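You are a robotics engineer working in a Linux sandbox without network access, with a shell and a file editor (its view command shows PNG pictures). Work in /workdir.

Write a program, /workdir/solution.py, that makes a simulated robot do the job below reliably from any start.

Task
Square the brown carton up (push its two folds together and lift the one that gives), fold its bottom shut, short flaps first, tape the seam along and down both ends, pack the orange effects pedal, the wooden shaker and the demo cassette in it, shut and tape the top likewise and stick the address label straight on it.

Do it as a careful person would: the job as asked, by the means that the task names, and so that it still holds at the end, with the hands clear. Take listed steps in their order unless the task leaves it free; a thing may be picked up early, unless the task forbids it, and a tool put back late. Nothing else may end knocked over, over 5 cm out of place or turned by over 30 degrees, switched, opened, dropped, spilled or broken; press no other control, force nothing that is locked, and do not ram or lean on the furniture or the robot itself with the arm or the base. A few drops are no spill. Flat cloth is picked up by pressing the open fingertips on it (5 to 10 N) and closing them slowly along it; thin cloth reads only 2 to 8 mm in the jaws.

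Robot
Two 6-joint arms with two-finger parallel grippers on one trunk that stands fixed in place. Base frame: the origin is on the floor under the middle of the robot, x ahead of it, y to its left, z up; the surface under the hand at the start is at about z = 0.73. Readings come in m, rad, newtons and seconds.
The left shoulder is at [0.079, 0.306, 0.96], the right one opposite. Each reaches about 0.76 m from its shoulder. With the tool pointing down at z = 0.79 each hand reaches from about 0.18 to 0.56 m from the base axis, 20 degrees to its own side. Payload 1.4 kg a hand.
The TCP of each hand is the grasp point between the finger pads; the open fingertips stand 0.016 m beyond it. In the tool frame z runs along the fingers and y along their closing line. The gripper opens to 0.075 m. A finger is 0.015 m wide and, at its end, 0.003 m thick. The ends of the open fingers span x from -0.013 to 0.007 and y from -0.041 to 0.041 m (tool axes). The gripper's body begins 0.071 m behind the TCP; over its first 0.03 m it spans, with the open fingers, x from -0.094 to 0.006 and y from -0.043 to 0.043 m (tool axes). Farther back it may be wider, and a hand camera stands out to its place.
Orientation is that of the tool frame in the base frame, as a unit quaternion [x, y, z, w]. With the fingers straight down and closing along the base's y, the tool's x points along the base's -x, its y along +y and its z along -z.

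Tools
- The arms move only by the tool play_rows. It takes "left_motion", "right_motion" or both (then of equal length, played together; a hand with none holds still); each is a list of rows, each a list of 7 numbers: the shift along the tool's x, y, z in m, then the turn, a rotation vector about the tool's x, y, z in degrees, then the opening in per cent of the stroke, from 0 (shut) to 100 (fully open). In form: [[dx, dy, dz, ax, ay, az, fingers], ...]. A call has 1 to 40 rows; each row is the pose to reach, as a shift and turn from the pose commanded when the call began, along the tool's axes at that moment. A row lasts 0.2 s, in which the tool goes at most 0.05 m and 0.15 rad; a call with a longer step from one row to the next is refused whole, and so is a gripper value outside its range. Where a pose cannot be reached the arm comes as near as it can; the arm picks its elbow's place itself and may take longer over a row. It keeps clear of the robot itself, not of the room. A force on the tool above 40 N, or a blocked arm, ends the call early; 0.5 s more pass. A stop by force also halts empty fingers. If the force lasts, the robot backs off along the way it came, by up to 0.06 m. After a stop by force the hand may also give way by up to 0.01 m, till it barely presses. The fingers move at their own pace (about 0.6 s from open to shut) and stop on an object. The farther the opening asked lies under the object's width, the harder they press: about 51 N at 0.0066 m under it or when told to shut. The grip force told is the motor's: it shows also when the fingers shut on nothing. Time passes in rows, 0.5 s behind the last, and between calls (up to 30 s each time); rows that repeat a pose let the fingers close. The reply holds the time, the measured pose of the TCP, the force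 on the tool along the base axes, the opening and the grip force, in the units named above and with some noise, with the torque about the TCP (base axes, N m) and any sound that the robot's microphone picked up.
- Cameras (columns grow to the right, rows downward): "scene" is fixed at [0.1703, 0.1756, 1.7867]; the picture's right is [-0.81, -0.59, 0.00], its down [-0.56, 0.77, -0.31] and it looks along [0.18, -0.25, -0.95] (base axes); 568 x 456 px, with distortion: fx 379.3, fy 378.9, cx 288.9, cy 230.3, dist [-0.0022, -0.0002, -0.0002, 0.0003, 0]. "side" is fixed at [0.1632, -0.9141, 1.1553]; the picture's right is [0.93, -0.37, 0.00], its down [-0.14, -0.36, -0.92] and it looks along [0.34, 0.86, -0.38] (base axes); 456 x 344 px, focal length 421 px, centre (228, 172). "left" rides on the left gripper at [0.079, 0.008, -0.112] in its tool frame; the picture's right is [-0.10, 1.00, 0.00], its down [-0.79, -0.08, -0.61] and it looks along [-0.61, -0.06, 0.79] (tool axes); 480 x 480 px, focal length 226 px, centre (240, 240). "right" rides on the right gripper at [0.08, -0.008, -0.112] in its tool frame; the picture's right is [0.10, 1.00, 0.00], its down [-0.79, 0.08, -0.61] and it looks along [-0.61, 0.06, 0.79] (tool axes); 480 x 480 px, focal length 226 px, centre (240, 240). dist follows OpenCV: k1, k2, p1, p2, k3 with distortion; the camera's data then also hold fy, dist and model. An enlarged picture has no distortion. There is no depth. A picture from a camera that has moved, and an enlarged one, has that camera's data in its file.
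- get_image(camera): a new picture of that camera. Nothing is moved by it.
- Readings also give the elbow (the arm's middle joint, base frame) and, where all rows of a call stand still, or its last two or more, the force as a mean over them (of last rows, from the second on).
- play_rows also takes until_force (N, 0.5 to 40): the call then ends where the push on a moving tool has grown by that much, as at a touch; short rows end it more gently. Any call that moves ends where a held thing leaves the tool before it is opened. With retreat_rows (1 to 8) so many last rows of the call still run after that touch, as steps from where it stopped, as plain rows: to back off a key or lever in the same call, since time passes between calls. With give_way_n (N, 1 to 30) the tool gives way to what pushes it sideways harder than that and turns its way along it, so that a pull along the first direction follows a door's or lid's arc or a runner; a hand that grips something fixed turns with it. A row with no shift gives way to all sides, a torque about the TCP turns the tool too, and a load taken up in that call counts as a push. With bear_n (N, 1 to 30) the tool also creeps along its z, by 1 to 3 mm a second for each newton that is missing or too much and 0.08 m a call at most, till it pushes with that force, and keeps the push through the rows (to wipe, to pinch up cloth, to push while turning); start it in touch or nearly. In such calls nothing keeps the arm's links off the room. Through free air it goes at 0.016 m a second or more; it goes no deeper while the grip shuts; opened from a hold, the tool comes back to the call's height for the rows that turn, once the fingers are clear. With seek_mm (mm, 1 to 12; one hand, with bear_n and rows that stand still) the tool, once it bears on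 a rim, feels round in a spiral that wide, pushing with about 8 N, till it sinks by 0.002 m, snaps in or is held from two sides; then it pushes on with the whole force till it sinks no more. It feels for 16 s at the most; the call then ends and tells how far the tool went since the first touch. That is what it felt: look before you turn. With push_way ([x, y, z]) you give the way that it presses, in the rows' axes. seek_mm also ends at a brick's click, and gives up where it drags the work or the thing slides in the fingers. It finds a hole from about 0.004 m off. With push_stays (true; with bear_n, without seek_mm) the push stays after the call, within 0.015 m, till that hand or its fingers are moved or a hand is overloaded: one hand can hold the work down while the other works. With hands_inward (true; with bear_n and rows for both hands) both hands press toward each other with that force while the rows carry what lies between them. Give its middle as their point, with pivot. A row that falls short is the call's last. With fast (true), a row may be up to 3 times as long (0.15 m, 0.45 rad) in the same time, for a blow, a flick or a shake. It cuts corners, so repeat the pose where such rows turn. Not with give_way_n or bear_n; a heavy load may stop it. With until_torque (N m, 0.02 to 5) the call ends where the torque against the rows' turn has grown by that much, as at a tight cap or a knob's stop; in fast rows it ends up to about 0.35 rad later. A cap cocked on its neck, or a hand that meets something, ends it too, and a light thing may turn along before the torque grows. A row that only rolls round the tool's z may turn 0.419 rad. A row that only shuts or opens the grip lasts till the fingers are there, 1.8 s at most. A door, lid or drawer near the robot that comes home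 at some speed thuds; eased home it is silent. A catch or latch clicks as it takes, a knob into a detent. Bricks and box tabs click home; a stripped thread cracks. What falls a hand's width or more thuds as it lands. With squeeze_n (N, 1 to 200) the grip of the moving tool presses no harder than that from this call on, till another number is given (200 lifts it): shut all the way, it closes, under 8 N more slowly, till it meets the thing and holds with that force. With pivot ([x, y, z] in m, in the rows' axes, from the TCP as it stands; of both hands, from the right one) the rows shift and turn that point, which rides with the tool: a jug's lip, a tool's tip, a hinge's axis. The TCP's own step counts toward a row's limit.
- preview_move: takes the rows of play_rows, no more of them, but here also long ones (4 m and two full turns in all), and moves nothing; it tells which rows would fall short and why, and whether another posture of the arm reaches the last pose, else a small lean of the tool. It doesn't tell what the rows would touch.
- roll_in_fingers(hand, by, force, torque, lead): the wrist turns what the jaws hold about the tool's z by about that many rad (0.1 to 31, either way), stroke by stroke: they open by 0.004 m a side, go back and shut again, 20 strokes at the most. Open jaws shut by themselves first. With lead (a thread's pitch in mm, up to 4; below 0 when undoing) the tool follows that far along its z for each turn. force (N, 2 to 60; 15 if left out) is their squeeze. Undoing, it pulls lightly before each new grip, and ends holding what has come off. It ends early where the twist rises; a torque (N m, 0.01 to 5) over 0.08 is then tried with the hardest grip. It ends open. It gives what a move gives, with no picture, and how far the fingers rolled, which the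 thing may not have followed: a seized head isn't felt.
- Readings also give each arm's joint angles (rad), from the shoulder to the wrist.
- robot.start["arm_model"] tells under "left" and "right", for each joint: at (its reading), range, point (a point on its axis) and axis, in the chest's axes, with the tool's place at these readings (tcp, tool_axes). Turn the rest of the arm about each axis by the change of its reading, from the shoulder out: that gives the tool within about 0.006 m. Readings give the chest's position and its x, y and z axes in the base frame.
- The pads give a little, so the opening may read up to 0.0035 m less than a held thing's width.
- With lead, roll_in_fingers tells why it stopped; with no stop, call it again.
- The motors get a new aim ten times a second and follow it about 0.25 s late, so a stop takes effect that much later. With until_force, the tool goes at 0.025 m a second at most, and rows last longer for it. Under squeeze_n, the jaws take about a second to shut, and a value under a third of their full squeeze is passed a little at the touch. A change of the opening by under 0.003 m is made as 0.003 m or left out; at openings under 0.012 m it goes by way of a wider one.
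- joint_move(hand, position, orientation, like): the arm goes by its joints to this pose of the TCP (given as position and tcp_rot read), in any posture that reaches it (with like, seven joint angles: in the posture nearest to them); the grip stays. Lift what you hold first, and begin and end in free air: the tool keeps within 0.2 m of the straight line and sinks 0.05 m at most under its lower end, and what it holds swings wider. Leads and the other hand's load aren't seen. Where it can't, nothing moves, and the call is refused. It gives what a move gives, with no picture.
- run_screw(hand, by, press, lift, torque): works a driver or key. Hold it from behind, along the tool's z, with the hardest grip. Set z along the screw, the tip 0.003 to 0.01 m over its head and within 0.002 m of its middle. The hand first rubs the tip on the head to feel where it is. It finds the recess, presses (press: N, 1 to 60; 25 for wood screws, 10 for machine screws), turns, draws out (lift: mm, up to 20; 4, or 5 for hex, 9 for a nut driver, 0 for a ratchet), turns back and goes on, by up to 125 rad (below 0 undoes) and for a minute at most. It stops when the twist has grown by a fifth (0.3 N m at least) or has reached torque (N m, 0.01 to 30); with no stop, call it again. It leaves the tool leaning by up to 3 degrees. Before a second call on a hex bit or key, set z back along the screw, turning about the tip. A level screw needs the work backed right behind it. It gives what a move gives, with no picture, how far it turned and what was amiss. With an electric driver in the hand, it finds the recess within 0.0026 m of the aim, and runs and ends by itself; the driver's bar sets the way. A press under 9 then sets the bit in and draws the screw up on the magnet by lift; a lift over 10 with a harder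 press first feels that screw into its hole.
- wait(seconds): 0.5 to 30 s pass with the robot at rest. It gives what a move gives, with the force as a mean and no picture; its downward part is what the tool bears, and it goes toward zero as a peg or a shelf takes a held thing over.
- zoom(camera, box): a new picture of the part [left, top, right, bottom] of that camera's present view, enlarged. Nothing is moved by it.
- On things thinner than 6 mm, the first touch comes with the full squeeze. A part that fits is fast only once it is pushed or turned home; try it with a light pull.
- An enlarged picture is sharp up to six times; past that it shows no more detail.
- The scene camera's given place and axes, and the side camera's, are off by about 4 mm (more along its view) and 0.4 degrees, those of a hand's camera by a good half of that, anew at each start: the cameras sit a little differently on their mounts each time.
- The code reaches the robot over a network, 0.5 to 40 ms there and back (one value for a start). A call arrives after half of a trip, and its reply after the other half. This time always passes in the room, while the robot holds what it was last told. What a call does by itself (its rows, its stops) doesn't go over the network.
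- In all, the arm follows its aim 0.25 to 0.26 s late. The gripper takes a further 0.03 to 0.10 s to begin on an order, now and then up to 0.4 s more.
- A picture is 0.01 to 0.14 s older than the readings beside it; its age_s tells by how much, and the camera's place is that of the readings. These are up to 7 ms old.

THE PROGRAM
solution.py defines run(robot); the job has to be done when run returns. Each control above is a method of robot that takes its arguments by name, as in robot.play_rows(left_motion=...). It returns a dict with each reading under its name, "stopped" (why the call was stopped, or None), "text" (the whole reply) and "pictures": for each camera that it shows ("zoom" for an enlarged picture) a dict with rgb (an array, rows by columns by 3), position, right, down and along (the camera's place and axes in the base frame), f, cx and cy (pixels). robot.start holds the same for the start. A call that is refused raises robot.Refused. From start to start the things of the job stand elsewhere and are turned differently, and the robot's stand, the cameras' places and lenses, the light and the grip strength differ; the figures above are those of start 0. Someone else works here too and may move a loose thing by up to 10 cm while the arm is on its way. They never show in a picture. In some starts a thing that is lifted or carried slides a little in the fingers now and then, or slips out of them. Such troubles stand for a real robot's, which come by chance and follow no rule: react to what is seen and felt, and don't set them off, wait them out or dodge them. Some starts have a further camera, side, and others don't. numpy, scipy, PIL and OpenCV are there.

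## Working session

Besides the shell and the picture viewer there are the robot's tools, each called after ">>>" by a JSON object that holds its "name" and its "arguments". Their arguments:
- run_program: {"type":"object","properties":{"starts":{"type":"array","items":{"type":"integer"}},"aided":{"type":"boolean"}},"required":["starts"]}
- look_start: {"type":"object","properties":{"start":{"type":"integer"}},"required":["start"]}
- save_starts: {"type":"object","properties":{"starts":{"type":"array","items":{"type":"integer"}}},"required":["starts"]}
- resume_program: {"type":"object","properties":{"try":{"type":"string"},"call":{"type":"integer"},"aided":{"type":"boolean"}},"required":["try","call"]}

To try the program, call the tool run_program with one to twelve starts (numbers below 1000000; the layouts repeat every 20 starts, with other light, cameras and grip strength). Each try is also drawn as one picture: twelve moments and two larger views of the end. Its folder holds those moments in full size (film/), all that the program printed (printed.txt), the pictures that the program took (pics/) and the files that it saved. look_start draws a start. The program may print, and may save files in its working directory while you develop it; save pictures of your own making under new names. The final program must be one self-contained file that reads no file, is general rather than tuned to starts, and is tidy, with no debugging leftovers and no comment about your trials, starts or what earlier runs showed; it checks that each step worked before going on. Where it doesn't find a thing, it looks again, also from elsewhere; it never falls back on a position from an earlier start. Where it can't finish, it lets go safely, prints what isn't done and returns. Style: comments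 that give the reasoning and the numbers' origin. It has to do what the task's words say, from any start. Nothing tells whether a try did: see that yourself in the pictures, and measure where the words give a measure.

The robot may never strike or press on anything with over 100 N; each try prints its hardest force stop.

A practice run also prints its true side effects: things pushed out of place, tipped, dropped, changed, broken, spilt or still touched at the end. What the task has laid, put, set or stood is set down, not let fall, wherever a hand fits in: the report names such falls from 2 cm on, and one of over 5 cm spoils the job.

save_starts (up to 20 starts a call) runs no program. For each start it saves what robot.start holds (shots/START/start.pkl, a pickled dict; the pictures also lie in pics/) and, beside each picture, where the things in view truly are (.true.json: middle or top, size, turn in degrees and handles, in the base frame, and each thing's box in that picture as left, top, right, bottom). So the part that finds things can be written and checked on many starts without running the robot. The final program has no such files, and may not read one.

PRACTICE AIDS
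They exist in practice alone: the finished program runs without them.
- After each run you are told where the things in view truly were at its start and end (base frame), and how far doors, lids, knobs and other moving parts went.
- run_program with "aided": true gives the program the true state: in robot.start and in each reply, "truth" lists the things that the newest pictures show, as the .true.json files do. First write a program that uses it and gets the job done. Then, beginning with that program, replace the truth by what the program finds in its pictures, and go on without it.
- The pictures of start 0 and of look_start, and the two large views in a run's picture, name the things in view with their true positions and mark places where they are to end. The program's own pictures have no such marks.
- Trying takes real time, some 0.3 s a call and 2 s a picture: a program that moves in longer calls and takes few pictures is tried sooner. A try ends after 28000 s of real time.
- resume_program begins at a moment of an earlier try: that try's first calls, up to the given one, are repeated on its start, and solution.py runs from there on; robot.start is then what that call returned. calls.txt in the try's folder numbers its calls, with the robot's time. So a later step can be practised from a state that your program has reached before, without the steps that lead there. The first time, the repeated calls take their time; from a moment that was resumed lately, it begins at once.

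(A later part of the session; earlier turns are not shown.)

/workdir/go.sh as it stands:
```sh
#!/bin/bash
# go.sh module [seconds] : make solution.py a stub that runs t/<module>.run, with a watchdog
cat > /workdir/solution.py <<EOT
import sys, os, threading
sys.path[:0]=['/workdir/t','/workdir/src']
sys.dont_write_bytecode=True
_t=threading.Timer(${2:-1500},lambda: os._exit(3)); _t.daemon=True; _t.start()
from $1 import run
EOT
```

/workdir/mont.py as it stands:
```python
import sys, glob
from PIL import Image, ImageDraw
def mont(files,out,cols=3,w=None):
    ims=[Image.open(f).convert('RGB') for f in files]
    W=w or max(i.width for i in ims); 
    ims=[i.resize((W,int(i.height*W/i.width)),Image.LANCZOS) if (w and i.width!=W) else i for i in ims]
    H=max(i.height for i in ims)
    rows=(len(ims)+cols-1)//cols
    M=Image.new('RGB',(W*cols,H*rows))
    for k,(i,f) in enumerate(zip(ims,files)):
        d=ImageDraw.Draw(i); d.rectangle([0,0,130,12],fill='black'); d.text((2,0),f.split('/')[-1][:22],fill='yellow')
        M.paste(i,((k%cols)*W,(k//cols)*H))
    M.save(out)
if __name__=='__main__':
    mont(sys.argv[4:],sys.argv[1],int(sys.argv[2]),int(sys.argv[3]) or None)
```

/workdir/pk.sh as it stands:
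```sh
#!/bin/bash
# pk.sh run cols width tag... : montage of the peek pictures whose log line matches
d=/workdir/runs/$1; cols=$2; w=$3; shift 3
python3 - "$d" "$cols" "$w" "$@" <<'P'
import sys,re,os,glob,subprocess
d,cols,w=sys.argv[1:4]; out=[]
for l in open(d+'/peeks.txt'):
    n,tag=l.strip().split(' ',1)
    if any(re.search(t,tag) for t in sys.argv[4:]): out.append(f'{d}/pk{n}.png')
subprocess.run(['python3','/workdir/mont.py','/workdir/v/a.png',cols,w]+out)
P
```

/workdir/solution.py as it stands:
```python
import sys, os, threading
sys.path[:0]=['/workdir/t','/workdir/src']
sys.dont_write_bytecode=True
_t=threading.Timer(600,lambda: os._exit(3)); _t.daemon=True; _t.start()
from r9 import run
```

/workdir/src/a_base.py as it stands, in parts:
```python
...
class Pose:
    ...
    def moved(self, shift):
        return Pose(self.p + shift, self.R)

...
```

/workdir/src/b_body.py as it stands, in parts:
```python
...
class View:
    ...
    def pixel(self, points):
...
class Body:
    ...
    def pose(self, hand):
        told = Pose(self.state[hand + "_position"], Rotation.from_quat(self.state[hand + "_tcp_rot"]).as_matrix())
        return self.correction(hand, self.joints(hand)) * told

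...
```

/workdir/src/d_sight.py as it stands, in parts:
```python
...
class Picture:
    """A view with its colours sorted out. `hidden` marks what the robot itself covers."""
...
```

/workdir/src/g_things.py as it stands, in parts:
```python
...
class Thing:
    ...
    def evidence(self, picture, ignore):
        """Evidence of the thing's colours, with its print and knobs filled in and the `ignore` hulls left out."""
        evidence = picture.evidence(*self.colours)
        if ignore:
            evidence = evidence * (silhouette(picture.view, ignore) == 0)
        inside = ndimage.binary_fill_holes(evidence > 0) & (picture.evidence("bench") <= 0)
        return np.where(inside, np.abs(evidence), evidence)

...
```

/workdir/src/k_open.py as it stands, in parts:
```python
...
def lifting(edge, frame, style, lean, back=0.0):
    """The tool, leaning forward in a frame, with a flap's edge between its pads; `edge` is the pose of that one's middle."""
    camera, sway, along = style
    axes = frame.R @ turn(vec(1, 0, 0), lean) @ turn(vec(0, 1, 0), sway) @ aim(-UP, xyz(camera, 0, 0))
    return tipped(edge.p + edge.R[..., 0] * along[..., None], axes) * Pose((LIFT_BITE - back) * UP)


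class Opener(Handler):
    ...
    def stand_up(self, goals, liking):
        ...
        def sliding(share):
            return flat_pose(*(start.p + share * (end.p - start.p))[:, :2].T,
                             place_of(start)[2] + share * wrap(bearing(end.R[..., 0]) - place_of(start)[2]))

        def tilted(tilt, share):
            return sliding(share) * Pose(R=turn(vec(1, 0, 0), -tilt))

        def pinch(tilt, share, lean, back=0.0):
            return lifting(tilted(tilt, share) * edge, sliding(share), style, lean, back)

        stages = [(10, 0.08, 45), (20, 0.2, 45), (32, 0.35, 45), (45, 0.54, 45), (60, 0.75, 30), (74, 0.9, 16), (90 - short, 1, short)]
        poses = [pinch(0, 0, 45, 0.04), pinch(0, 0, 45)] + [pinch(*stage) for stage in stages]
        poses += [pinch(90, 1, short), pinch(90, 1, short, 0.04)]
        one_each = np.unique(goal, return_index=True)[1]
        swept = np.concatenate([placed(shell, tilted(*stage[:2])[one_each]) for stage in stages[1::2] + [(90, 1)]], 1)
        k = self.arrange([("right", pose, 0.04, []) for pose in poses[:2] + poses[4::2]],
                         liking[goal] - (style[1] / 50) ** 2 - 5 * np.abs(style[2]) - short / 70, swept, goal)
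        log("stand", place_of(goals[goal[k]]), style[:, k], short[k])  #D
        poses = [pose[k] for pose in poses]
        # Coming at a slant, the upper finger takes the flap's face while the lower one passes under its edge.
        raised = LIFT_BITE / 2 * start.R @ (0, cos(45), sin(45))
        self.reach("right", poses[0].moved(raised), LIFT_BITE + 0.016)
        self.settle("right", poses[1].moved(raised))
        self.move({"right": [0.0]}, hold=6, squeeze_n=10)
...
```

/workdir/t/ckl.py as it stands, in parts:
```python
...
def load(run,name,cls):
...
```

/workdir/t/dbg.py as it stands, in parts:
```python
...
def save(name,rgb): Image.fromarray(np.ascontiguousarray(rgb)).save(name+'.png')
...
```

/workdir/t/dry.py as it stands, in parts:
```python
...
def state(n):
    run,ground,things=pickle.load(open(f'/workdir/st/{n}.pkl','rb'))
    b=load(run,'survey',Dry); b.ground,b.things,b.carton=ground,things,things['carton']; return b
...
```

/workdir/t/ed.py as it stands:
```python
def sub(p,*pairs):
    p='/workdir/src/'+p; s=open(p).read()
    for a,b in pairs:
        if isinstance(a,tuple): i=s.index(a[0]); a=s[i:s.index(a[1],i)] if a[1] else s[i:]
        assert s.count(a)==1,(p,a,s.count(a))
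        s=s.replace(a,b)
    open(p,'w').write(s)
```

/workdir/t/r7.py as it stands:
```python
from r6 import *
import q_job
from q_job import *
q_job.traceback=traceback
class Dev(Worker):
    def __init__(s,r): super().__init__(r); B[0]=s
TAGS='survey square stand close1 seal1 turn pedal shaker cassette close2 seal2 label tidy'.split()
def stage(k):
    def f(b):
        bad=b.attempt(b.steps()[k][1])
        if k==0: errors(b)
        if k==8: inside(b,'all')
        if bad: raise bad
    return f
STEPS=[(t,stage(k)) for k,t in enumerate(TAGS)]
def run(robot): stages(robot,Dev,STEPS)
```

```bash
cd /workdir; cat src/n_turn.py src/o_pack.py; cat t/dbg.py
```

```text
from m_tape import *

# The carton's height with the one end shut, and then with both.
FIRST_TOP, SECOND_TOP = FLAP + 2 * RIM + CARD / 2, 2 * RIM + CARD
# Held between two fingertips under its centre of gravity and a little in front of it, the carton swings over when lifted,
# and hangs 40 to 65 degrees short of upright. Their way from there (ahead, up, the left hand's roll): up, rolling to help
# it on; down till its edge is on the bench; and ahead, round that edge.
SWING = ((0, 0, 20), (0, 0.02, 20), (0, 0.045, 15), (-0.005, 0.065, 5), (-0.01, 0.065, -20),
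         (-0.015, 0.04, -20), (0.005, 0.042, -20), (0.025, 0.038, -20), (0.035, 0.02, -20), (0.04, -0.004, -20))
PIVOT = vec(0, -0.026, 0.089)
SWING_ROOM = span((-0.108, 0.108), (-0.165, 0.105), (0.02, 0.27))
SLAB = span((-0.108, 0.108), (-0.2, 0.115), (-0.05, 0.3))  # between the planes of its end walls: no place for the arms then


class Turner(Taper):
    """Chooses where the carton is worked on, brings it there and turns it over."""

    def work_room(self, frames, tops):
        """The stations that matter most for the choice of a work place, and the balls swept there."""
        stations, swept = [], [placed(self.footprint().balls(0.02), frames)]
        for top in tops:
            own, balls = self.strip_room(frames, top)
            stations += own + [("left", holding(frames, top + rise, 45), 0.06, []) for rise in (0, 0.06)]
            swept.append(balls)
        if FIRST_TOP in tops:
            swept.append(placed(SWING_ROOM.balls(0.02), frames))
        return stations, np.concatenate(swept, -2)

    @staticmethod
    def footprint():
        return upright(2 * LONG + CARD, 2 * SHORT + 0.02, FIRST_TOP)

    def work_places(self, tops, frames=None):
        """Frames for the standing carton, the best first, and their worth for closing it at these heights."""
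        frames = frames or flat_pose(*grid(np.arange(0.38, 0.53, 0.02), np.arange(-0.32, -0.07, 0.02), np.arange(-70, -45, 4)))
        worth, ease = self.judge(*self.work_room(frames, tops))
        worth += 15 * np.minimum(self.ground.depth(frames(self.footprint().corners()[::2] * 0.8)).min(-1), 0)
        # Of equally good places, those in the middle of what the arms can do leave the most room for error.
        worth -= 2 * np.linalg.norm(frames.p[:, :2] - (0.45, -0.2), axis=1) + np.abs(bearing(frames.R[..., 0]) + 57) / 100
        order = np.argsort(-worth)[:300]
        frames, worth, ease = frames[order], worth[order], ease[order]
        styles = np.array([(0.06, -45, 65, -60), (0.06, -45, 65, -30), (0.03, -45, 65, -60), (0.085, -45, 65, -45), (0.085, -30, 65, -30)], float).T
        more = [self.anchors(frames, top, styles)[1].max(0) for top in tops]
        if FIRST_TOP in tops:
            more.append(self.swing_ease(frames) + 0.1)
        worth += comfort(np.min([ease] + more, 0)) - comfort(ease)
        order = np.argsort(-worth)[:24]
        log("places", np.round(place_of(frames[order[0]]), 3), np.round(worth[order[[0, -1]]], 2))  #D
        return frames[order], worth[order]

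    def reserve(self, tops):
        """Keep the best work place free of loose things from now on."""
        frames = self.work_places(tops)[0][:1]
        stations, swept = self.work_room(frames, tops)
        self.zone = self.room_for(stations, 0, swept)
        self.site = [upright(2 * LONG + 0.03, 2 * SHORT + 0.03, FIRST_TOP).within(frames[0])]

    def bring_to_work(self, tops):
        """Slide the carton back if it has strayed to where the gun can't follow it."""
        for _ in range(3):
            here = self.work_places(tops, Pose.stack([self.carton.frame]))[1][0]
            frames, worth = self.work_places(tops)
            if here > min(worth[0] - 0.35, 0.9):
                return
            self.drag(frames, worth)

    def turn_over(self):
        """Turn the carton from its open end onto the taped one."""
        carton = self.carton
        for pivot in PIVOT - np.outer((0, 0.004, 0.01, 0.018), (0, 1, 0)):
            if not carton.sealed:
                self.swing(pivot)
                self.track("lying")
            self.stand((SECOND_TOP,))
            # The two ends have the same outline; only the tape tells them apart.
            if np.linalg.norm(np.median(self.seam_contrast(), 0) - self.tape_look) > 0.6 * np.linalg.norm(self.tape_look):
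                self.reserve((SECOND_TOP,))
                return self.bring_to_work((SECOND_TOP,))
            carton.reshape(sealed=False, flaps=np.full(4, 90.0))
        raise Failed("the carton does not turn over")

    def stand(self, tops):
        for _ in range(3):
            if self.carton.stance == "lying":
                self.stand_up(*self.work_places(tops))
        if self.carton.stance == "lying":
            raise Failed("the carton does not stand up")

    @staticmethod
    def swinging(hand, frame, axes, k, gap=0.0, pivot=PIVOT):
        """A hand with its fingertips at an end wall, at stage k of the swing; its axes are given in the carton's frame."""
        ahead, up, roll = SWING[k]
        return frame * tipped(pivot + vec(SIDE[hand] * (LONG + CARD / 2 + gap), ahead, up), axes @ turn(UP, roll * (hand == "left")))

    def swing_stations(self, hand, frame, axes):
        return [(hand, self.swinging(hand, frame, axes, k, gap), 0.0, []) for k, gap in ((0, 0.03), (0, 0), (4, 0), (-1, 0.02))]

    def swing_ease(self, frames):
        """For each frame: the ease of the right hand, which has to reach round the carton to turn it over."""
        arm, eases = self.arm["right"], []
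        for style in vec((135, 50, 45), (135, 60, -165), (120, 70, 165), (135, 40, -150)):
            stations = self.swing_stations("right", frames, leaning(*style))
            links = arm_balls(arm, arm.solve(stations[1][1])[0], np.zeros((0, 4)))
            links[..., :3] = (links[..., :3] - frames.p[:, None]) @ frames.R
            eases.append(np.minimum(self.rate(stations, self.fixed()), clearance(links, [SLAB]) / 0.025))
        return np.max(eases, 0)

    def swing(self, pivot):
        carton = self.carton
        frame, u = carton.frame, carton.frame.R[:, 0]
        axes = {}
        for h in HANDS:
            some = turn(vec(0, 1, 0), SIDE[h] * 90) @ orientations(60)
            axes[h] = some[self.styles_for(lambda _, i: [(*station[:3], [SLAB.within(frame)]) for station in self.swing_stations(h, frame, some[i])],
                                           1, 0.5 * np.abs(some[:, 0, 2]))]
        self.arrange([station for h in HANDS for station in self.swing_stations(h, frame, axes[h])], 0.0,
                     placed(SWING_ROOM.balls(0.02), frame)[None])
        log("swing", [np.round(axes[h][0, :, 2], 2) for h in HANDS])  #D

        def tool(hand, k, gap=0.0):
            return self.swinging(hand, frame, axes[hand][0], k, gap, pivot)

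        def squeezing(hand, k, force=6.5):
            """Enough to bear the carton's 1 N, and too little to keep it from swinging."""
            return self.pressing(hand, tool(hand, k), -SIDE[hand] * force * u + 0.5 * UP)

        for h in HANDS:
            self.reach(h, tool(h, 1, 0.03), 0.0)
        self.move({h: [tool(h, 0, 0.012), squeezing(h, 0, 2), squeezing(h, 0)] for h in HANDS}, speed=0.04, hold=2)
        peek(self, "swing " + " ".join(f"{np.round(1000 * frame.inv()(self.tip(h)))} {np.round(self.force(h) @ frame.R)}" for h in HANDS))  #D
        self.move({h: [squeezing(h, k) for k in range(1, 5)] for h in HANDS}, speed=0.04, spin=20, hold=4)
        peek(self, "hangs")  #D
        self.move({h: [squeezing(h, k) for k in range(5, len(SWING))] for h in HANDS}, speed=0.03, hold=2)
        peek(self, "down")  #D
        self.move({h: [tool(h, -1), tool(h, -2, 0.03)] for h in HANDS}, speed=0.05)
        carton.frame = frame * Pose((0, 2 * pivot[1] + SWING[-1][0], 0))
        carton.reshape(sealed=True, shear=89.0, flaps=np.zeros(4), folded=0)  # the shut flaps have squared it
        for h in HANDS:
            self.park(h, self.obstacles(), np.vstack(carton.shape()))
from n_turn import *


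def stowing(frame, along, height, lean):
    """The right hand in or over the open carton, with its camera over the near flap."""
    return frame * by_tip(xyz(along, STOW_TIP[1] + 0.0005 * (STOW_LEAN - lean), height), xyz(0, -sin(lean), -cos(lean)), vec(0, -1, 0))


class Packer(Turner):
    """Packs the three things."""

    def pack(self, thing):
        for _ in range(3):
            self.uncover(thing)
            self.fetch(thing, uses(thing))
            try:
                return self.stow(thing)
            except Slipped:
                self.lost("right")
        raise Failed(f"the {thing.name} keeps slipping out of the hand")

    def uncover(self, thing):
        """Slide the carton aside if it keeps both hands from a thing, to where the right one can still pack it."""
        carton, ways = self.carton, [("right", uses(thing), 1.0)] + [(hand, grasps(thing), 0.0) for hand in HANDS]
        if any(score > 0 for hand, choices, _ in ways for score, *_ in self.ways_to_take(hand, thing, choices)):
            return
        frames = flat_pose(*grid(np.arange(0.28, 0.5, 0.02), np.arange(-0.46, 0.05, 0.03), np.arange(-110, -35, 10)))
        frames = frames[self.ground.depth(frames(self.footprint().corners()[::2] * 0.8)).min(-1) > 0]
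        frames = frames[clearance(placed(carton.blocks[0].balls(0.025), frames), self.obstacles(carton)[1:] + self.trunk) > 0.01]
        stations = [("right", stowing(frames, STOWAGE[thing.name][0], height, lean), 0.03, []) for height, lean in ((STOW_TIP[2], STOW_LEAN), (0.26, -30))]
        packable, best = self.rate(stations, self.obstacles(carton, thing)[1:]), -9.0
        for hand, choices, bonus in ways:
            for score, _, pose in self.ways_to_take(hand, thing, choices, carton)[:8]:
                balls = self.arm_at(hand, Pose.stack([pose, pose * Pose(-0.06 * UP)]), self.opening_for(thing))
                gap = clearance(placed(balls, frames.inv()), carton.blocks)
                best = np.maximum(best, np.minimum(score, gap / 0.02 - 0.3) + bonus * (gap > 0.015))
        worth = best + comfort(np.minimum(packable, 0.5)) + self.nearness(carton, frames) - carton.frame.gap(frames)[1] / 2
        order = np.argsort(-worth)[:24]
        log("uncover", np.round(worth[order[0]], 2), np.round(best[order[0]], 2), np.round(packable[order[0]], 2))  #D
        self.zone, self.site = [], []
        self.drag(frames[order], worth[order])

    def stow(self, thing):
        """Lower what the right hand holds into the carton."""
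        for _ in range(3):
            way = self.hold_over(thing)
            if self.confirm("right", self.carton):
                break
        # The arm's errors are taken out while the thing still hangs free; once it touches, it would drag the carton along.
        for pose in way[1:]:
            error = np.clip(self.cmd["right"].p - self.pose("right").p, -0.012, 0.012)
            self.glide({"right": pose.moved(error)}, speed=0.07, hold=1)
        for _ in range(2):
            high = self.tip("right")[2] - BENCH - STOW_TIP[2]
            if high > 0.001:
                self.move({"right": self.cmd["right"].moved(-min(high, 0.008) * UP)}, speed=0.04, hold=1)
        self.check_hold("right")
        log("release", np.round(1000 * self.carton.frame.inv()(self.tip("right"))), self.force("right"), self.width("right"))  #D
        self.move({"right": [self.width("right") + 0.009]}, hold=3)
        self.let_go("right", None)
        self.glide({"right": way[::-1]}, speed=0.1)

    def hold_over(self, thing):
        """Bring a thing over its place in the carton; returns the tool's way down from there."""
        carton, along = self.carton, STOWAGE[thing.name][0]
        # High up the wrist can't hold the tool upright, so it leans away from the robot there.
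        leans = np.arange(-5, -41, -5)
        hanging = placed(self.load["right"], stowing(Pose(), 0, 0, leans))
        heights = carton.blocks[0].half[2] * 2 + 0.015 - (hanging[..., 2] - hanging[..., 3]).min(-1)
        ease = self.ease("right", stowing(carton.frame, along, heights, leans), self.obstacles(carton))
        k = int((np.minimum(ease, 0.6) + leans / 200).argmax())
        way = [stowing(carton.frame, along, height, np.interp(height, (0.1, heights[k]), (STOW_LEAN, leans[k])))
               for height in np.linspace(heights[k], STOW_TIP[2] + 0.008, 6)]
        log("stow", thing.name, leans[k], round(heights[k], 3), np.round(ease[k], 2), np.round(self.arm["right"].solve(Pose.stack(way))[1], 2))  #D
        self.make_way("right", Pose.stack(way))
        self.travel("right", self.bearing_load("right", way[0]), self.obstacles(), speed=0.15)
        self.check_hold("right")
        return way
import pickle, os, json, glob, types, traceback, time
from h_survey import *
from PIL import Image
np.set_printoptions(precision=4,suppress=True,linewidth=200)
_log=None
def log(*a):
    global _log
    if _log is None: _log=open('log.txt','a')
    print(*a,file=_log); _log.flush()
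import builtins; builtins.log=log
OFF=[0]; TRUTH={}; SHOTS=[]
def now(b): return f"[{OFF[0]+b.robot._n-1} t={b.state['t']:.0f}]"
def st(b,h,tag=''):
    P=b.pose(h); e=P.p-b.cmd[h].p
    log(now(b),f"{tag} {h}: tip",np.round(P(0,0,TIP)*1000).astype(int),'lag',np.round(e*1000).astype(int),'F',b.force(h),'w',b.width(h))
def carton_truth(b):
    T=b.state.get('truth') or []
    c=[t for t in T if t['name']=='brown carton']
    sh=lambda n:''.join(w[0] for w in n.split()[2:])
    A={sh(t['name']):t['now'] for t in T if 'now' in t and 'carton' in t['name']}
    th=A.get('lw',A.get('rw',180-A.get('bw',999)))
    return f'th={th:.0f} '+' '.join(f"{k}={A[k]:.0f}" for k in sorted(A,key=lambda k:k[::-1]) if k[-1]=='f' and abs(A[k])>1.5)+' '+' '.join(f"{t['centre']} {t['yaw']:.0f} {t['tilt']}" for t in c)
builtins.st=st; builtins.now=now; builtins.carton_truth=carton_truth
def peek(b,tag='',X=None,r=0.22,cam='side'):
    """a picture for my own eyes, and the carton's true state"""
    P=b.robot.start.get('pictures',{}) if not hasattr(b,'allcams') else b.allcams
    if cam not in P: cam='scene'
    X=b.things['carton'].middle() if X is None else X
    v=View(P[cam]); u=v.pixel(X); k=r*v.f[0]/v.pose.inv()(X)[2]
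    try:
        r=b.call('zoom',camera=cam,box=np.clip([u[0]-k,u[1]-k*.8,u[0]+k,u[1]+k*.8],0,np.r_[v.size,v.size]).tolist())
        n=OFF[0]+b.robot._n-1; save(f'pk{n:03d}',r['pictures']['zoom']['rgb']); open('peeks.txt','a').write(f'{n:03d} {tag}\n')
    except b.robot.Refused as e: log('zoom refused')
    log(now(b),'peek',tag,carton_truth(b))
builtins.peek=peek
_call=Body.call
def _spy(self,name,**a):
    r=_call(self,name,**a)
    for t in r.get('truth') or []: TRUTH[t['name']]=t
    if r.get('stopped'): log(now(self),"  !!",r['stopped'][:110])
    if name=='play_rows' and not r.get('stopped') and re.search('short|near as|clear of',r['text']): log(now(self),'  !!',[l[:200] for l in r['text'].split('\n') if re.search('short|near as|clear of',l)])
    H=[l for l in r.get('text','').split('\n') if 'sound' in l or 'microphone' in l]
    if H: log(now(self),'  !! heard:',H)
    return r
Body.call=_spy
_dev=Looker.develop
def _develop(self,camera,data):
    p=_dev(self,camera,data); self.last=p; return p
Looker.develop=_develop
def keep(name,obj): pickle.dump(obj,open(name+'.pkl','wb'))
def drawn(view,hulls,im=None,col=(255,0,255)):
    im=view.rgb.copy() if im is None else im
    for h in hulls: cv2.polylines(im,[cv2.convexHull((view.pixel(h).clip(-5e3,5e3)*16).round().astype(np.int32))],True,col,1,cv2.LINE_AA,4)
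    return im
def save(name,rgb): Image.fromarray(np.ascontiguousarray(rgb)).save(name+'.png')
NAMES={'effects pedal':('orange effects pedal',90),'shaker':('wooden shaker',90),'cassette':('demo cassette',0),'label':('address label',90),'tape gun':('tape gun',0)}
def errors(b):
    out=[]
    for k,(v,o) in NAMES.items():
        t=b.things[k]; x=[t for n,t in TRUTH.items() if v in n and 'centre' in t]
        if x and t.frame is not None: out.append(f"{k[:3]} {np.round((t.frame.p[:2]-x[0]['centre'][:2])*1000)} {wrap(bearing(t.frame.R[:,0])-x[0]['yaw']-o,180):.1f}")
    log('errors',*out)
def key(state): return '%.2f_%.4f_%.4f'%(state['t'],sum(state['left_position']),sum(state['right_position']))
def stages(robot,cls,steps):
    """steps: list of (name, function(b))"""
    done=None
    if robot.start['t']>0:
        num=lambda k: np.array([float(x) for x in k.split('_')])
        far=lambda f: np.abs((num(os.path.basename(f)[:-4])-num(key(robot.start)))*(1,300,300)).sum()
        f=min(glob.glob('/workdir/ck/*.pkl'),key=far); log('resume',f,key(robot.start))
        d,start,done,OFF[0]=pickle.load(open(f,'rb'))
        b=cls(types.SimpleNamespace(start=start)); b.__dict__.update(d); b.robot=robot
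        if not all(hasattr(z,"name") and z.name!="work" for z in b.zone): b.zone=[]
        b.state.update({k:v for k,v in robot.start.items() if k!='pictures'})
    else:
        start=dict(robot.start); b=cls(robot); b.allcams=start['pictures']
    names=[n for n,_ in steps]
    for name,s in steps[names.index(done)+1 if done else 0:]:
        t0=time.time()
        try: s(b)
        except Exception:
            log(traceback.format_exc()[-600:]); peek(b,'failed') if b.things['carton'].frame is not None else 0; return
        b.wait(0.5); n=OFF[0]+robot._n-1
        pickle.dump(({k:v for k,v in b.__dict__.items() if k not in('robot','last')},start,name,n),open(f'/workdir/ck/{key(b.state)}.pkl','wb'))
        os.symlink(f'/workdir/ck/{key(b.state)}.pkl',f'ck_{name}.pkl') if 0 else open('marks.txt','a').write(f'{name} {n} {key(b.state)}\n')
        log(f'MARK {name} call {n} t={b.state["t"]:.0f} real {time.time()-t0:.0f} MB {__import__("resource").getrusage(0).ru_maxrss>>10}')
builtins.save=save; builtins.keep=keep
```

```bash
cd /workdir; cat t/ed.py; cat t/r9.py; cat runs/097_start9/marks.txt; cat tr.sh; cat t/dry.py | head -80
```

```text
def sub(p,*pairs):
    p='/workdir/src/'+p; s=open(p).read()
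    for a,b in pairs:
        if isinstance(a,tuple): i=s.index(a[0]); a=s[i:s.index(a[1],i)] if a[1] else s[i:]
        assert s.count(a)==1,(p,a,s.count(a))
        s=s.replace(a,b)
    open(p,'w').write(s)
from r7 import *
def tru(b,n): return [(t['centre'],t['yaw'],t['tilt']) for t in b.state['truth'] if t['name']==n]
class D(Dev):
    on=False
    def move(s,paths,**o):
        if not s.on or not isinstance(paths.get('right'),list) or not isinstance(paths['right'][0],Pose) or o.get('speed')!=0.08:
            r=super().move(paths,**o)
            if s.on: log(now(s),'mv',np.round(s.tip('right'),3),s.force('right'),carton_truth(s),tru(s,'demo cassette'))
            return r
        for p in paths['right']:
            super().move({'right':p},**o); peek(s,f"{np.round(s.tip('right'),3)} {s.force('right')} {tru(s,'demo cassette')}")
def stand(b):
    b.things['cassette'].berth=0; b.on=True; b.stand((FIRST_TOP,SECOND_TOP))
def run(robot): stages(robot,D,[('square',None),('stand9',stand)])
survey 65 91.40_1.7524_0.6758
square 104 182.40_1.7125_0.8186
stand 119 228.60_1.8053_0.8355
close1 221 416.30_1.6161_0.9900
seal1 312 612.40_1.6652_0.8343
turn 335 684.80_1.6681_1.0186
pedal 372 755.10_1.6674_1.1041
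shaker 392 789.70_1.6673_1.1352
#!/bin/bash
# tr.sh [run]: marks and each distinct trouble (with the functions it came from)
n=${1:-$(ls -d /workdir/runs/*/ | sort | tail -1 | xargs basename | cut -c1-3)}
for d in /workdir/runs/${n}_*; do echo "== $(basename $d): $(awk '{printf "%s:%s ",$1,$2}' $d/marks.txt 2>/dev/null)"
awk '/^\[[0-9]+ t=/{c=$1} /^TROUBLE/{f=""} /^  File/{f=f" "$NF} /^[A-Za-z_.]*(Failed|Slipped|Error|Refused|Exception)/{n=split(f,a," "); print "  ",c,a[n-2],a[n-1],a[n],substr($0,1,110); f=""}' $d/log.txt | awk '{k=$0; sub(/^ *\[[0-9]+/,"",k); if(!(k in s)){s[k]=1; print}}' | head -${2:-4}; done
"""Planning-only run: python3 dry.py layout[:seed] ...   (V=1 for the whole log)"""
import os
os.environ['OPENBLAS_NUM_THREADS']=os.environ['OMP_NUM_THREADS']='1'
from ckl import *
import traceback, copy, resource
import q_job
from q_job import *
q_job.traceback=traceback
V=int(os.environ.get('V',0))
OUT=[]
def P(f): x=place_of(f); return f'({x[0]*1000:.0f},{x[1]*1000:.0f},{x[2]:.0f})'
def lg(*a):
    if V>1 or V and a[0] in('arrange','places','fold','spread','stand','anchor','holder','stow','label','swing'): print('    ',*a)
    if a[0]=='shift': OUT.append(f'{a[1][-6:]}:{a[2][0]}{a[3]}->({a[5][0]*1000:.0f},{a[5][1]*1000:.0f},{a[5][2]:.0f})')
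    if a[0]=='TROUBLE': OUT.append('TROUBLE:'+a[1].strip().split('\n')[-1][-40:])
    if a[0]=='uncover': OUT.append(f'uncover{a[1]}/{a[2]}/{a[3]}')
    if a[0]=='spread': OUT.append(f'spread{a[4]},{a[5]},{a[6]}')
    if a[0]=='drag': OUT.append(f'drag->({a[2][0]*1000:.0f},{a[2][1]*1000:.0f},{a[2][2]:.0f})')
    if a[0]=='arrange' and a[2]<0.2: OUT.append(f'[{sys._getframe(2).f_code.co_name} {a[2]}]')
    if a[0]=='anchor' and a[1][0]<0.1: OUT.append(f'[anchor {a[1][0]}]')
    if a[0]=='holder' and a[1]<0.2: OUT.append(f'[holder {a[1]}]')
    if a[0]=='stow' and a[4]<0.2: OUT.append(f'[stow {a[4]}]')
builtins.log=lg; builtins.carton_truth=lambda b:''
_push=Kinematics.pushing
class Dry(Worker):
    def move(s,paths,**o):
        paths={h:[getattr(p,'true',p) for p in (v if isinstance(v,(list,tuple)) else [v])] for h,v in paths.items()}
        return super().move(paths,**o)
    def force(s,h): return vec(0,0,5)
    def land(s,h,p): s.move({h:p}); return 0.0
    def allowed(s,p): return True
    def taped(s): s.tape_look=vec(2,0); return True
    def seam_contrast(s): return np.zeros((5,2))
    def labelled(s): return True
    def look(s,*a): return types.SimpleNamespace(view=types.SimpleNamespace(rgb=0))
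    def hold_shut(s,top):
        try: super().hold_shut(top)
        except Failed as e:
            if 'held shut' not in str(e): raise
    def on_feeder(s): return False
    def jog(s,mm,deg):
        c=s.carton; c.frame=c.frame*Pose(np.r_[s.noise.normal(size=2)*mm/1000*s.nz,0],turn(UP,s.noise.normal()*deg*s.nz))
    def spread(s,q): super().spread(q); s.jog(8,3)
    def stand_up(s,*a): super().stand_up(*a); s.jog(8,3)
    def fold(s,k,t): r=super().fold(k,t); s.jog(5,2); return r
    def tape(s): super().tape(); s.jog(8,3)
    def swing(s,p):
        super().swing(p); s.jog(8,2)
        if s.lie: s.carton.frame*=Pose((0,-0.11,0)); s.carton.reshape(stance='lying')
def pushing(self,pose,*loads):
    c=_push(self,pose,*loads); c.true=pose; return c
Kinematics.pushing=pushing
def state(n):
    run,ground,things=pickle.load(open(f'/workdir/st/{n}.pkl','rb'))
    b=load(run,'survey',Dry); b.ground,b.things,b.carton=ground,things,things['carton']; return b
def why(b,hand,pose,opening,near):
    arm=b.arm[hand]; q,m=arm.solve(pose); balls=arm_balls(arm,q,b.carried(hand,opening))
    r={f"{o.name}.{i}:":float(clearance(balls,[o])/0.03) for i,o in enumerate(b.fixed()+b.trunk)}; r['core']=float(b.body_gap(hand,q)/0.03)
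    r[f'joint{np.minimum(q-arm.low,arm.high-q).argmin()}']=float(m/0.35); r['near']=float(b.ease(hand,pose,[],[BENCH_TOP]+near,opening))+1e-6
    k=min(r,key=r.get); return f'{hand[0]}:{k}{r[k]:.2f}'
_arr=Handler.arrange
def arr(s,stations,liking,*sw):
    worth,ease=s.judge(stations,*sw); k=int((worth+liking).argmax())
    if ease[k]<0.15: OUT.append('{'+' '.join(why(s,h,p[k],w,n) for h,p,w,n in stations)+('' if not sw else ' swept '+str(min((round(float(clearance(sw[0][sw[1][k] if sw[1:] else k],[o]))/0.03,2),o.name) for o in s.fixed()+s.trunk)))+'}')
    return _arr(s,stations,liking,*sw)
Handler.arrange=arr
_tv=Mover.travel
def tv(s,hand,goal,obstacles,speed=0.24):
    try: return _tv(s,hand,goal,obstacles,speed)
    except Failed:
        for p in (s.cmd[hand],goal):
            q,m=s.arm[hand].solve(p); B=arm_balls(s.arm[hand],q,s.carried(hand))
            r=sorted((round(1000*float(clearance(B,[o]))),o.name) for o in list(obstacles)+s.trunk+[s.other(hand)])
            OUT.append(f'<{np.round(q,1)} m{m:.2f} {r[:2]} core {1000*s.body_gap(hand,q):.0f}>')
        raise
Mover.travel=tv
TAGS='survey square stand close1 seal1 turn pedal shaker cassette close2 seal2 label tidy'.split()
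def dry(n,seed=0,upto=None):
    b=state(n)
    if b is None: return
```

```bash
cd /workdir/t; python3 - <<'E'
from ed import sub
sub('k_open.py',
(('        def pinch(tilt, share, lean, back=0.0):','        one_each'),
'''        def pinch(tilt, share, lean, rise=0.0, back=0.0):
            return lifting(tilted(tilt, share) * edge, sliding(share), style, lean, back).moved(rise * UP)

        # From half way up the far edge would stick, so it is lifted off the bench. The hanging carton bends its flap by 7 degrees.
        stages = [(10, 0.08, 45), (20, 0.2, 45), (32, 0.35, 45), (45, 0.54, 45, 0.003),
                  (54, 0.7, 30, 0.012), (67, 0.88, 16, 0.012), (83 - short, 1, short, 0.012)]
        poses = [pinch(0, 0, 45, back=0.04), pinch(0, 0, 45)] + [pinch(*stage) for stage in stages]
        poses += [pinch(83 - short, 1, short, -0.002), pinch(90, 1, short), pinch(90, 1, short, back=0.04)]
'''),
('poses[:2] + poses[4::2]]','poses[:2] + poses[4:9:2] + poses[-1:]]'))
E
cd /workdir; ./go.sh r9 900; cat runs/098_start9/calls.txt | head -3; ls runs | tail -3
```

```text
1 1.8 s play_rows
2 4.5 s play_rows
3 5.7 s play_rows
097_start8
097_start9
098_start9
```

>>> {"name": "resume_program", "arguments": {"try": "097_start9", "call": 104, "aided": true}}

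```text
start 9: the program ran to its end; ended at 225 s after 25 calls; force stops 0; side effects: none; picture: runs/099_start9/film.png
truly, at the start (base frame, m): brown carton middle [0.375, -0.185, 0.732], turned -90.0 degrees; orange effects pedal middle [0.564, -0.095, 0.749], turned -102.0 degrees; brown carton inside top [0.33, -0.185, 0.808], turned -90.0 degrees; wooden shaker middle [0.364, 0.108, 0.748], turned -13.0 degrees; demo cassette middle [0.565, -0.26, 0.765], turned -88.0 degrees; address label middle [0.5, 0.055, 0.805], turned -90.0 degrees; woofer middle [0.315, 0.365, 0.759], turned -90.0 degrees; brass thumb nut middle [0.295, 0.463, 0.737], turned -90.0 degrees; brass thumb nut middle [0.35, 0.463, 0.737], turned -90.0 degrees; woofer ring middle [0.315, 0.245, 0.735], turned -90.0 degrees; plywood frame middle [0.49, 0.385, 0.742], turned 0.0 degrees; brown carton left bottom flap middle [0.29, -0.155, 0.738], turned to 0.0 degrees (shut 90.0, open 0.0); brown carton front bottom flap middle [0.286, -0.185, 0.732], turned to 0.0 degrees (shut 90.0, open 0.0); brown carton left wall middle [0.375, -0.155, 0.738], turned to 2.0 degrees (shut 90.0, open 0.0); brown carton back bottom flap middle [0.286, -0.335, 0.741], turned to 0.0 degrees (shut 90.0, open 0.0); brown carton back wall middle [0.375, -0.335, 0.741], turned to 178.0 degrees (shut 90.0, open 0.0)
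truly, at the end (base frame, m): brown carton middle [0.317, -0.275, 0.856], turned -59.0 degrees; orange effects pedal middle [0.564, -0.095, 0.749], turned -102.0 degrees; brown carton inside top [0.383, -0.235, 0.901], turned -59.0 degrees; wooden shaker middle [0.364, 0.108, 0.748], turned -13.0 degrees; demo cassette middle [0.565, -0.26, 0.765], turned -88.0 degrees; address label middle [0.5, 0.055, 0.805], turned -90.0 degrees; brown carton front bottom flap middle [0.317, -0.275, 0.945], turned to 0.4 degrees (shut 90.0, open 0.0); brown carton right bottom flap middle [0.442, -0.333, 0.941], turned to -0.0 degrees (shut 90.0, open 0.0); brown carton left bottom flap middle [0.331, -0.15, 0.941], turned to -1.2 degrees (shut 90.0, open 0.0); brown carton right wall middle [0.442, -0.333, 0.856], turned to 83.7 degrees (shut 90.0, open 0.0); brown carton back bottom flap middle [0.456, -0.209, 0.945], turned to -0.6 degrees (shut 90.0, open 0.0); woofer middle [0.315, 0.365, 0.759], turned -90.0 degrees; brown carton left wall middle [0.331, -0.151, 0.856], turned to 83.7 degrees (shut 90.0, open 0.0); brown carton front top flap middle [0.318, -0.275, 0.768], turned to 1.2 degrees (shut 90.0, open 0.0); woofer ring middle [0.315, 0.245, 0.735], turned -90.0 degrees; brown carton back wall middle [0.456, -0.209, 0.856], turned to 96.3 degrees (shut 90.0, open 0.0)
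truly, parts that move: brown carton left bottom flap turns from 90 (shut) to 0 (open) degrees: 0 at the start, -1.5 to 0 on the way, -1.2 at the end; brown carton front bottom flap turns from 90 (shut) to 0 (open) degrees: 0 at the start, 0 to 0.4 on the way, 0.4 at the end; brown carton left wall turns from 90 (shut) to 0 (open) degrees: 2 at the start, 2 to 88.8 on the way, 83.7 at the end; brown carton back bottom flap turns from 90 (shut) to 0 (open) degrees: 0 at the start, -8.4 to 0 on the way, -0.6 at the end; brown carton back wall turns from 90 (shut) to 0 (open) degrees: 178 at the start, 91.2 to 178 on the way, 96.3 at the end; brown carton right bottom flap turns from 90 (shut) to 0 (open) degrees: -0 at the start, -0 to -0 on the way, -0 at the end; brown carton right wall turns from 90 (shut) to 0 (open) degrees: 88.8 at the start, 83.7 to 88.8 on the way, 83.7 at the end; brown carton right top flap turns from 90 (shut) to 0 (open) degrees: -0 at the start, -0 to -0 on the way, -0 at the end
```

```bash
cd /workdir; cut -c1-230 runs/099_start9/log.txt; ./pk.sh runs/099_start9 4 400 . 
```

```text
resume /workdir/ck/182.40_1.7125_0.8186.pkl 182.40_1.7122_0.8187
places [  0.4   -0.24 -62.  ] [0.97 0.2 ]
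arrange 34 0.67 1.34 [0.75, 0.72, 1.0, 1.0, 0.91, 0.67]
stand [  0.4   -0.24 -62.  ] [  1. -35.   0.] 7
[105 t=197] mv [ 0.255 -0.246  0.904] [ 1.  -0.9  0.7] th=89  [0.378, -0.274, 0.732] -100 0 [([0.565, -0.26, 0.765], -88.0, 0)]
[106 t=198] mv [ 0.255 -0.246  0.905] [0.7 0.3 1.6] th=89  [0.378, -0.274, 0.732] -100 0 [([0.565, -0.26, 0.765], -88.0, 0)]
[107 t=199] mv [ 0.273 -0.272  0.879] [-1.1 -0.3 -0.2] th=89  [0.378, -0.274, 0.732] -100 0 [([0.565, -0.26, 0.765], -88.0, 0)]
[108 t=200] mv [ 0.274 -0.274  0.879] [0.1 1.3 0.2] th=89  [0.378, -0.274, 0.732] -100 0 [([0.565, -0.26, 0.765], -88.0, 0)]
[109 t=204] mv [ 0.275 -0.276  0.882] [-0.4 -0.5  1.3] th=87 bbf=-4 [0.383, -0.274, 0.732] -101 0 [([0.565, -0.26, 0.765], -88.0, 0)]
[111 t=205] peek [ 0.284 -0.284  0.915] [0.4 1.2 0.8] [([0.565, -0.26, 0.765], -88.0, 0)] th=86 bbf=-8 ftf=4 [0.369, -0.273, 0.745] -99 9
[113 t=207] peek [ 0.299 -0.299  0.948] [-0.1  0.3  0.7] [([0.565, -0.26, 0.765], -88.0, 0)] th=85 bbf=-7 [0.353, -0.279, 0.767] -95 18
[115 t=208] peek [ 0.328 -0.311  0.981] [ 0.  -1.1 -0.4] [([0.565, -0.26, 0.765], -88.0, 0)] th=85 bbf=-8 [0.34, -0.285, 0.79] -90 30
[117 t=210] peek [ 0.359 -0.311  1.004] [-0.1 -0.9 -0.5] [([0.565, -0.26, 0.765], -88.0, 0)] th=85 bbf=-4 [0.332, -0.294, 0.817] -82 42
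[119 t=212] peek [ 0.371 -0.3    1.015] [-1.2  0.  -1.9] [([0.565, -0.26, 0.765], -88.0, 0)] th=85 bbf=-3 [0.295, -0.3, 0.841] -75 57
[121 t=214] peek [ 0.401 -0.274  1.013] [-0.3  0.2 -1.7] [([0.565, -0.26, 0.765], -88.0, 0)] th=85 bbf=-3 [0.288, -0.299, 0.86] -68 71
[123 t=215] peek [ 0.418 -0.246  1.003] [-0.2  0.1 -1.4] [([0.565, -0.26, 0.765], -88.0, 0)] th=85 bbf=-3 [0.287, -0.29, 0.869] -63 80
[125 t=216] peek [ 0.419 -0.246  0.992] [ 0.4 -0.2 -0.8] [([0.565, -0.26, 0.765], -88.0, 0)] th=85 bbf=-3 [0.289, -0.289, 0.859] -63 80
[126 t=220] mv [ 0.463 -0.199  0.996] [ 1.7 -0.2  0.7] th=84  [0.317, -0.275, 0.856] -59 90 [([0.565, -0.26, 0.765], -88.0, 0)]
[127 t=224] mv [ 0.267 -0.375  1.031] [0.2 1.3 0. ] th=84  [0.317, -0.275, 0.856] -59 90 [([0.565, -0.26, 0.765], -88.0, 0)]
[128 t=224] track 0.97 [  0.387  -0.242 -58.878] 85 [0. 0. 0. 0.] | true th=84  [0.317, -0.275, 0.856] -59 90 err [ 1. -1.  1.] 0.1
MARK stand9 call 129 t=225 real 46 MB 170Traceback (most recent call last):
  File "<stdin>", line 3, in <module>
FileNotFoundError: [Errno 2] No such file or directory: '/workdir/runs/runs/099_start9/peeks.txt'
```

View /workdir/v/a.png

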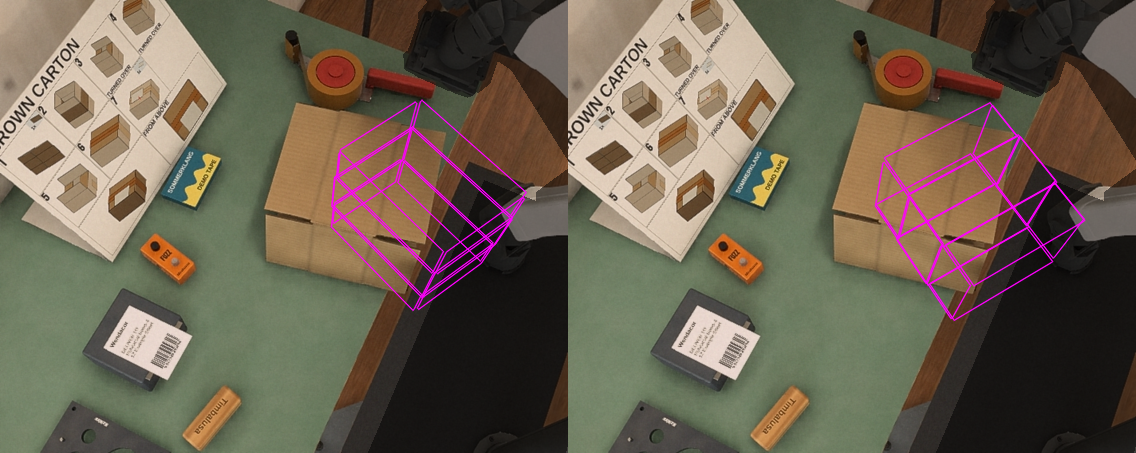

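```bash
cd /workdir/t; cat > p17.py <<'E'
from dry import *
import glob
f=sorted(glob.glob('/workdir/runs/098_start9/trk*.pkl'))[-2]; print(f)
view,tint,hidden,ignore,c,truth=pickle.load(open(f,'rb'))
pic=Picture(view,tint,hidden)
from PIL import Image
e=c.evidence(pic,ignore)
b=state(9)
im=view.rgb.copy()
rim=np.c_[b.ground.rim,np.full(4,BENCH)]
cv2.polylines(im,[view.pixel(rim).round().astype(np.int32)],True,(255,0,255),1)
Image.fromarray(np.hstack([im,np.dstack([np.uint8(127+127*e)]*3)])).save('/workdir/v/a.png')
print(view.pose.p, pic.light[300,450], view.rgb.shape)
E
python3 p17.py
```

```text
/workdir/runs/098_start9/trk130.pkl
[0.1695 0.1949 1.8169] -1.1017969 (453, 568, 3)
```

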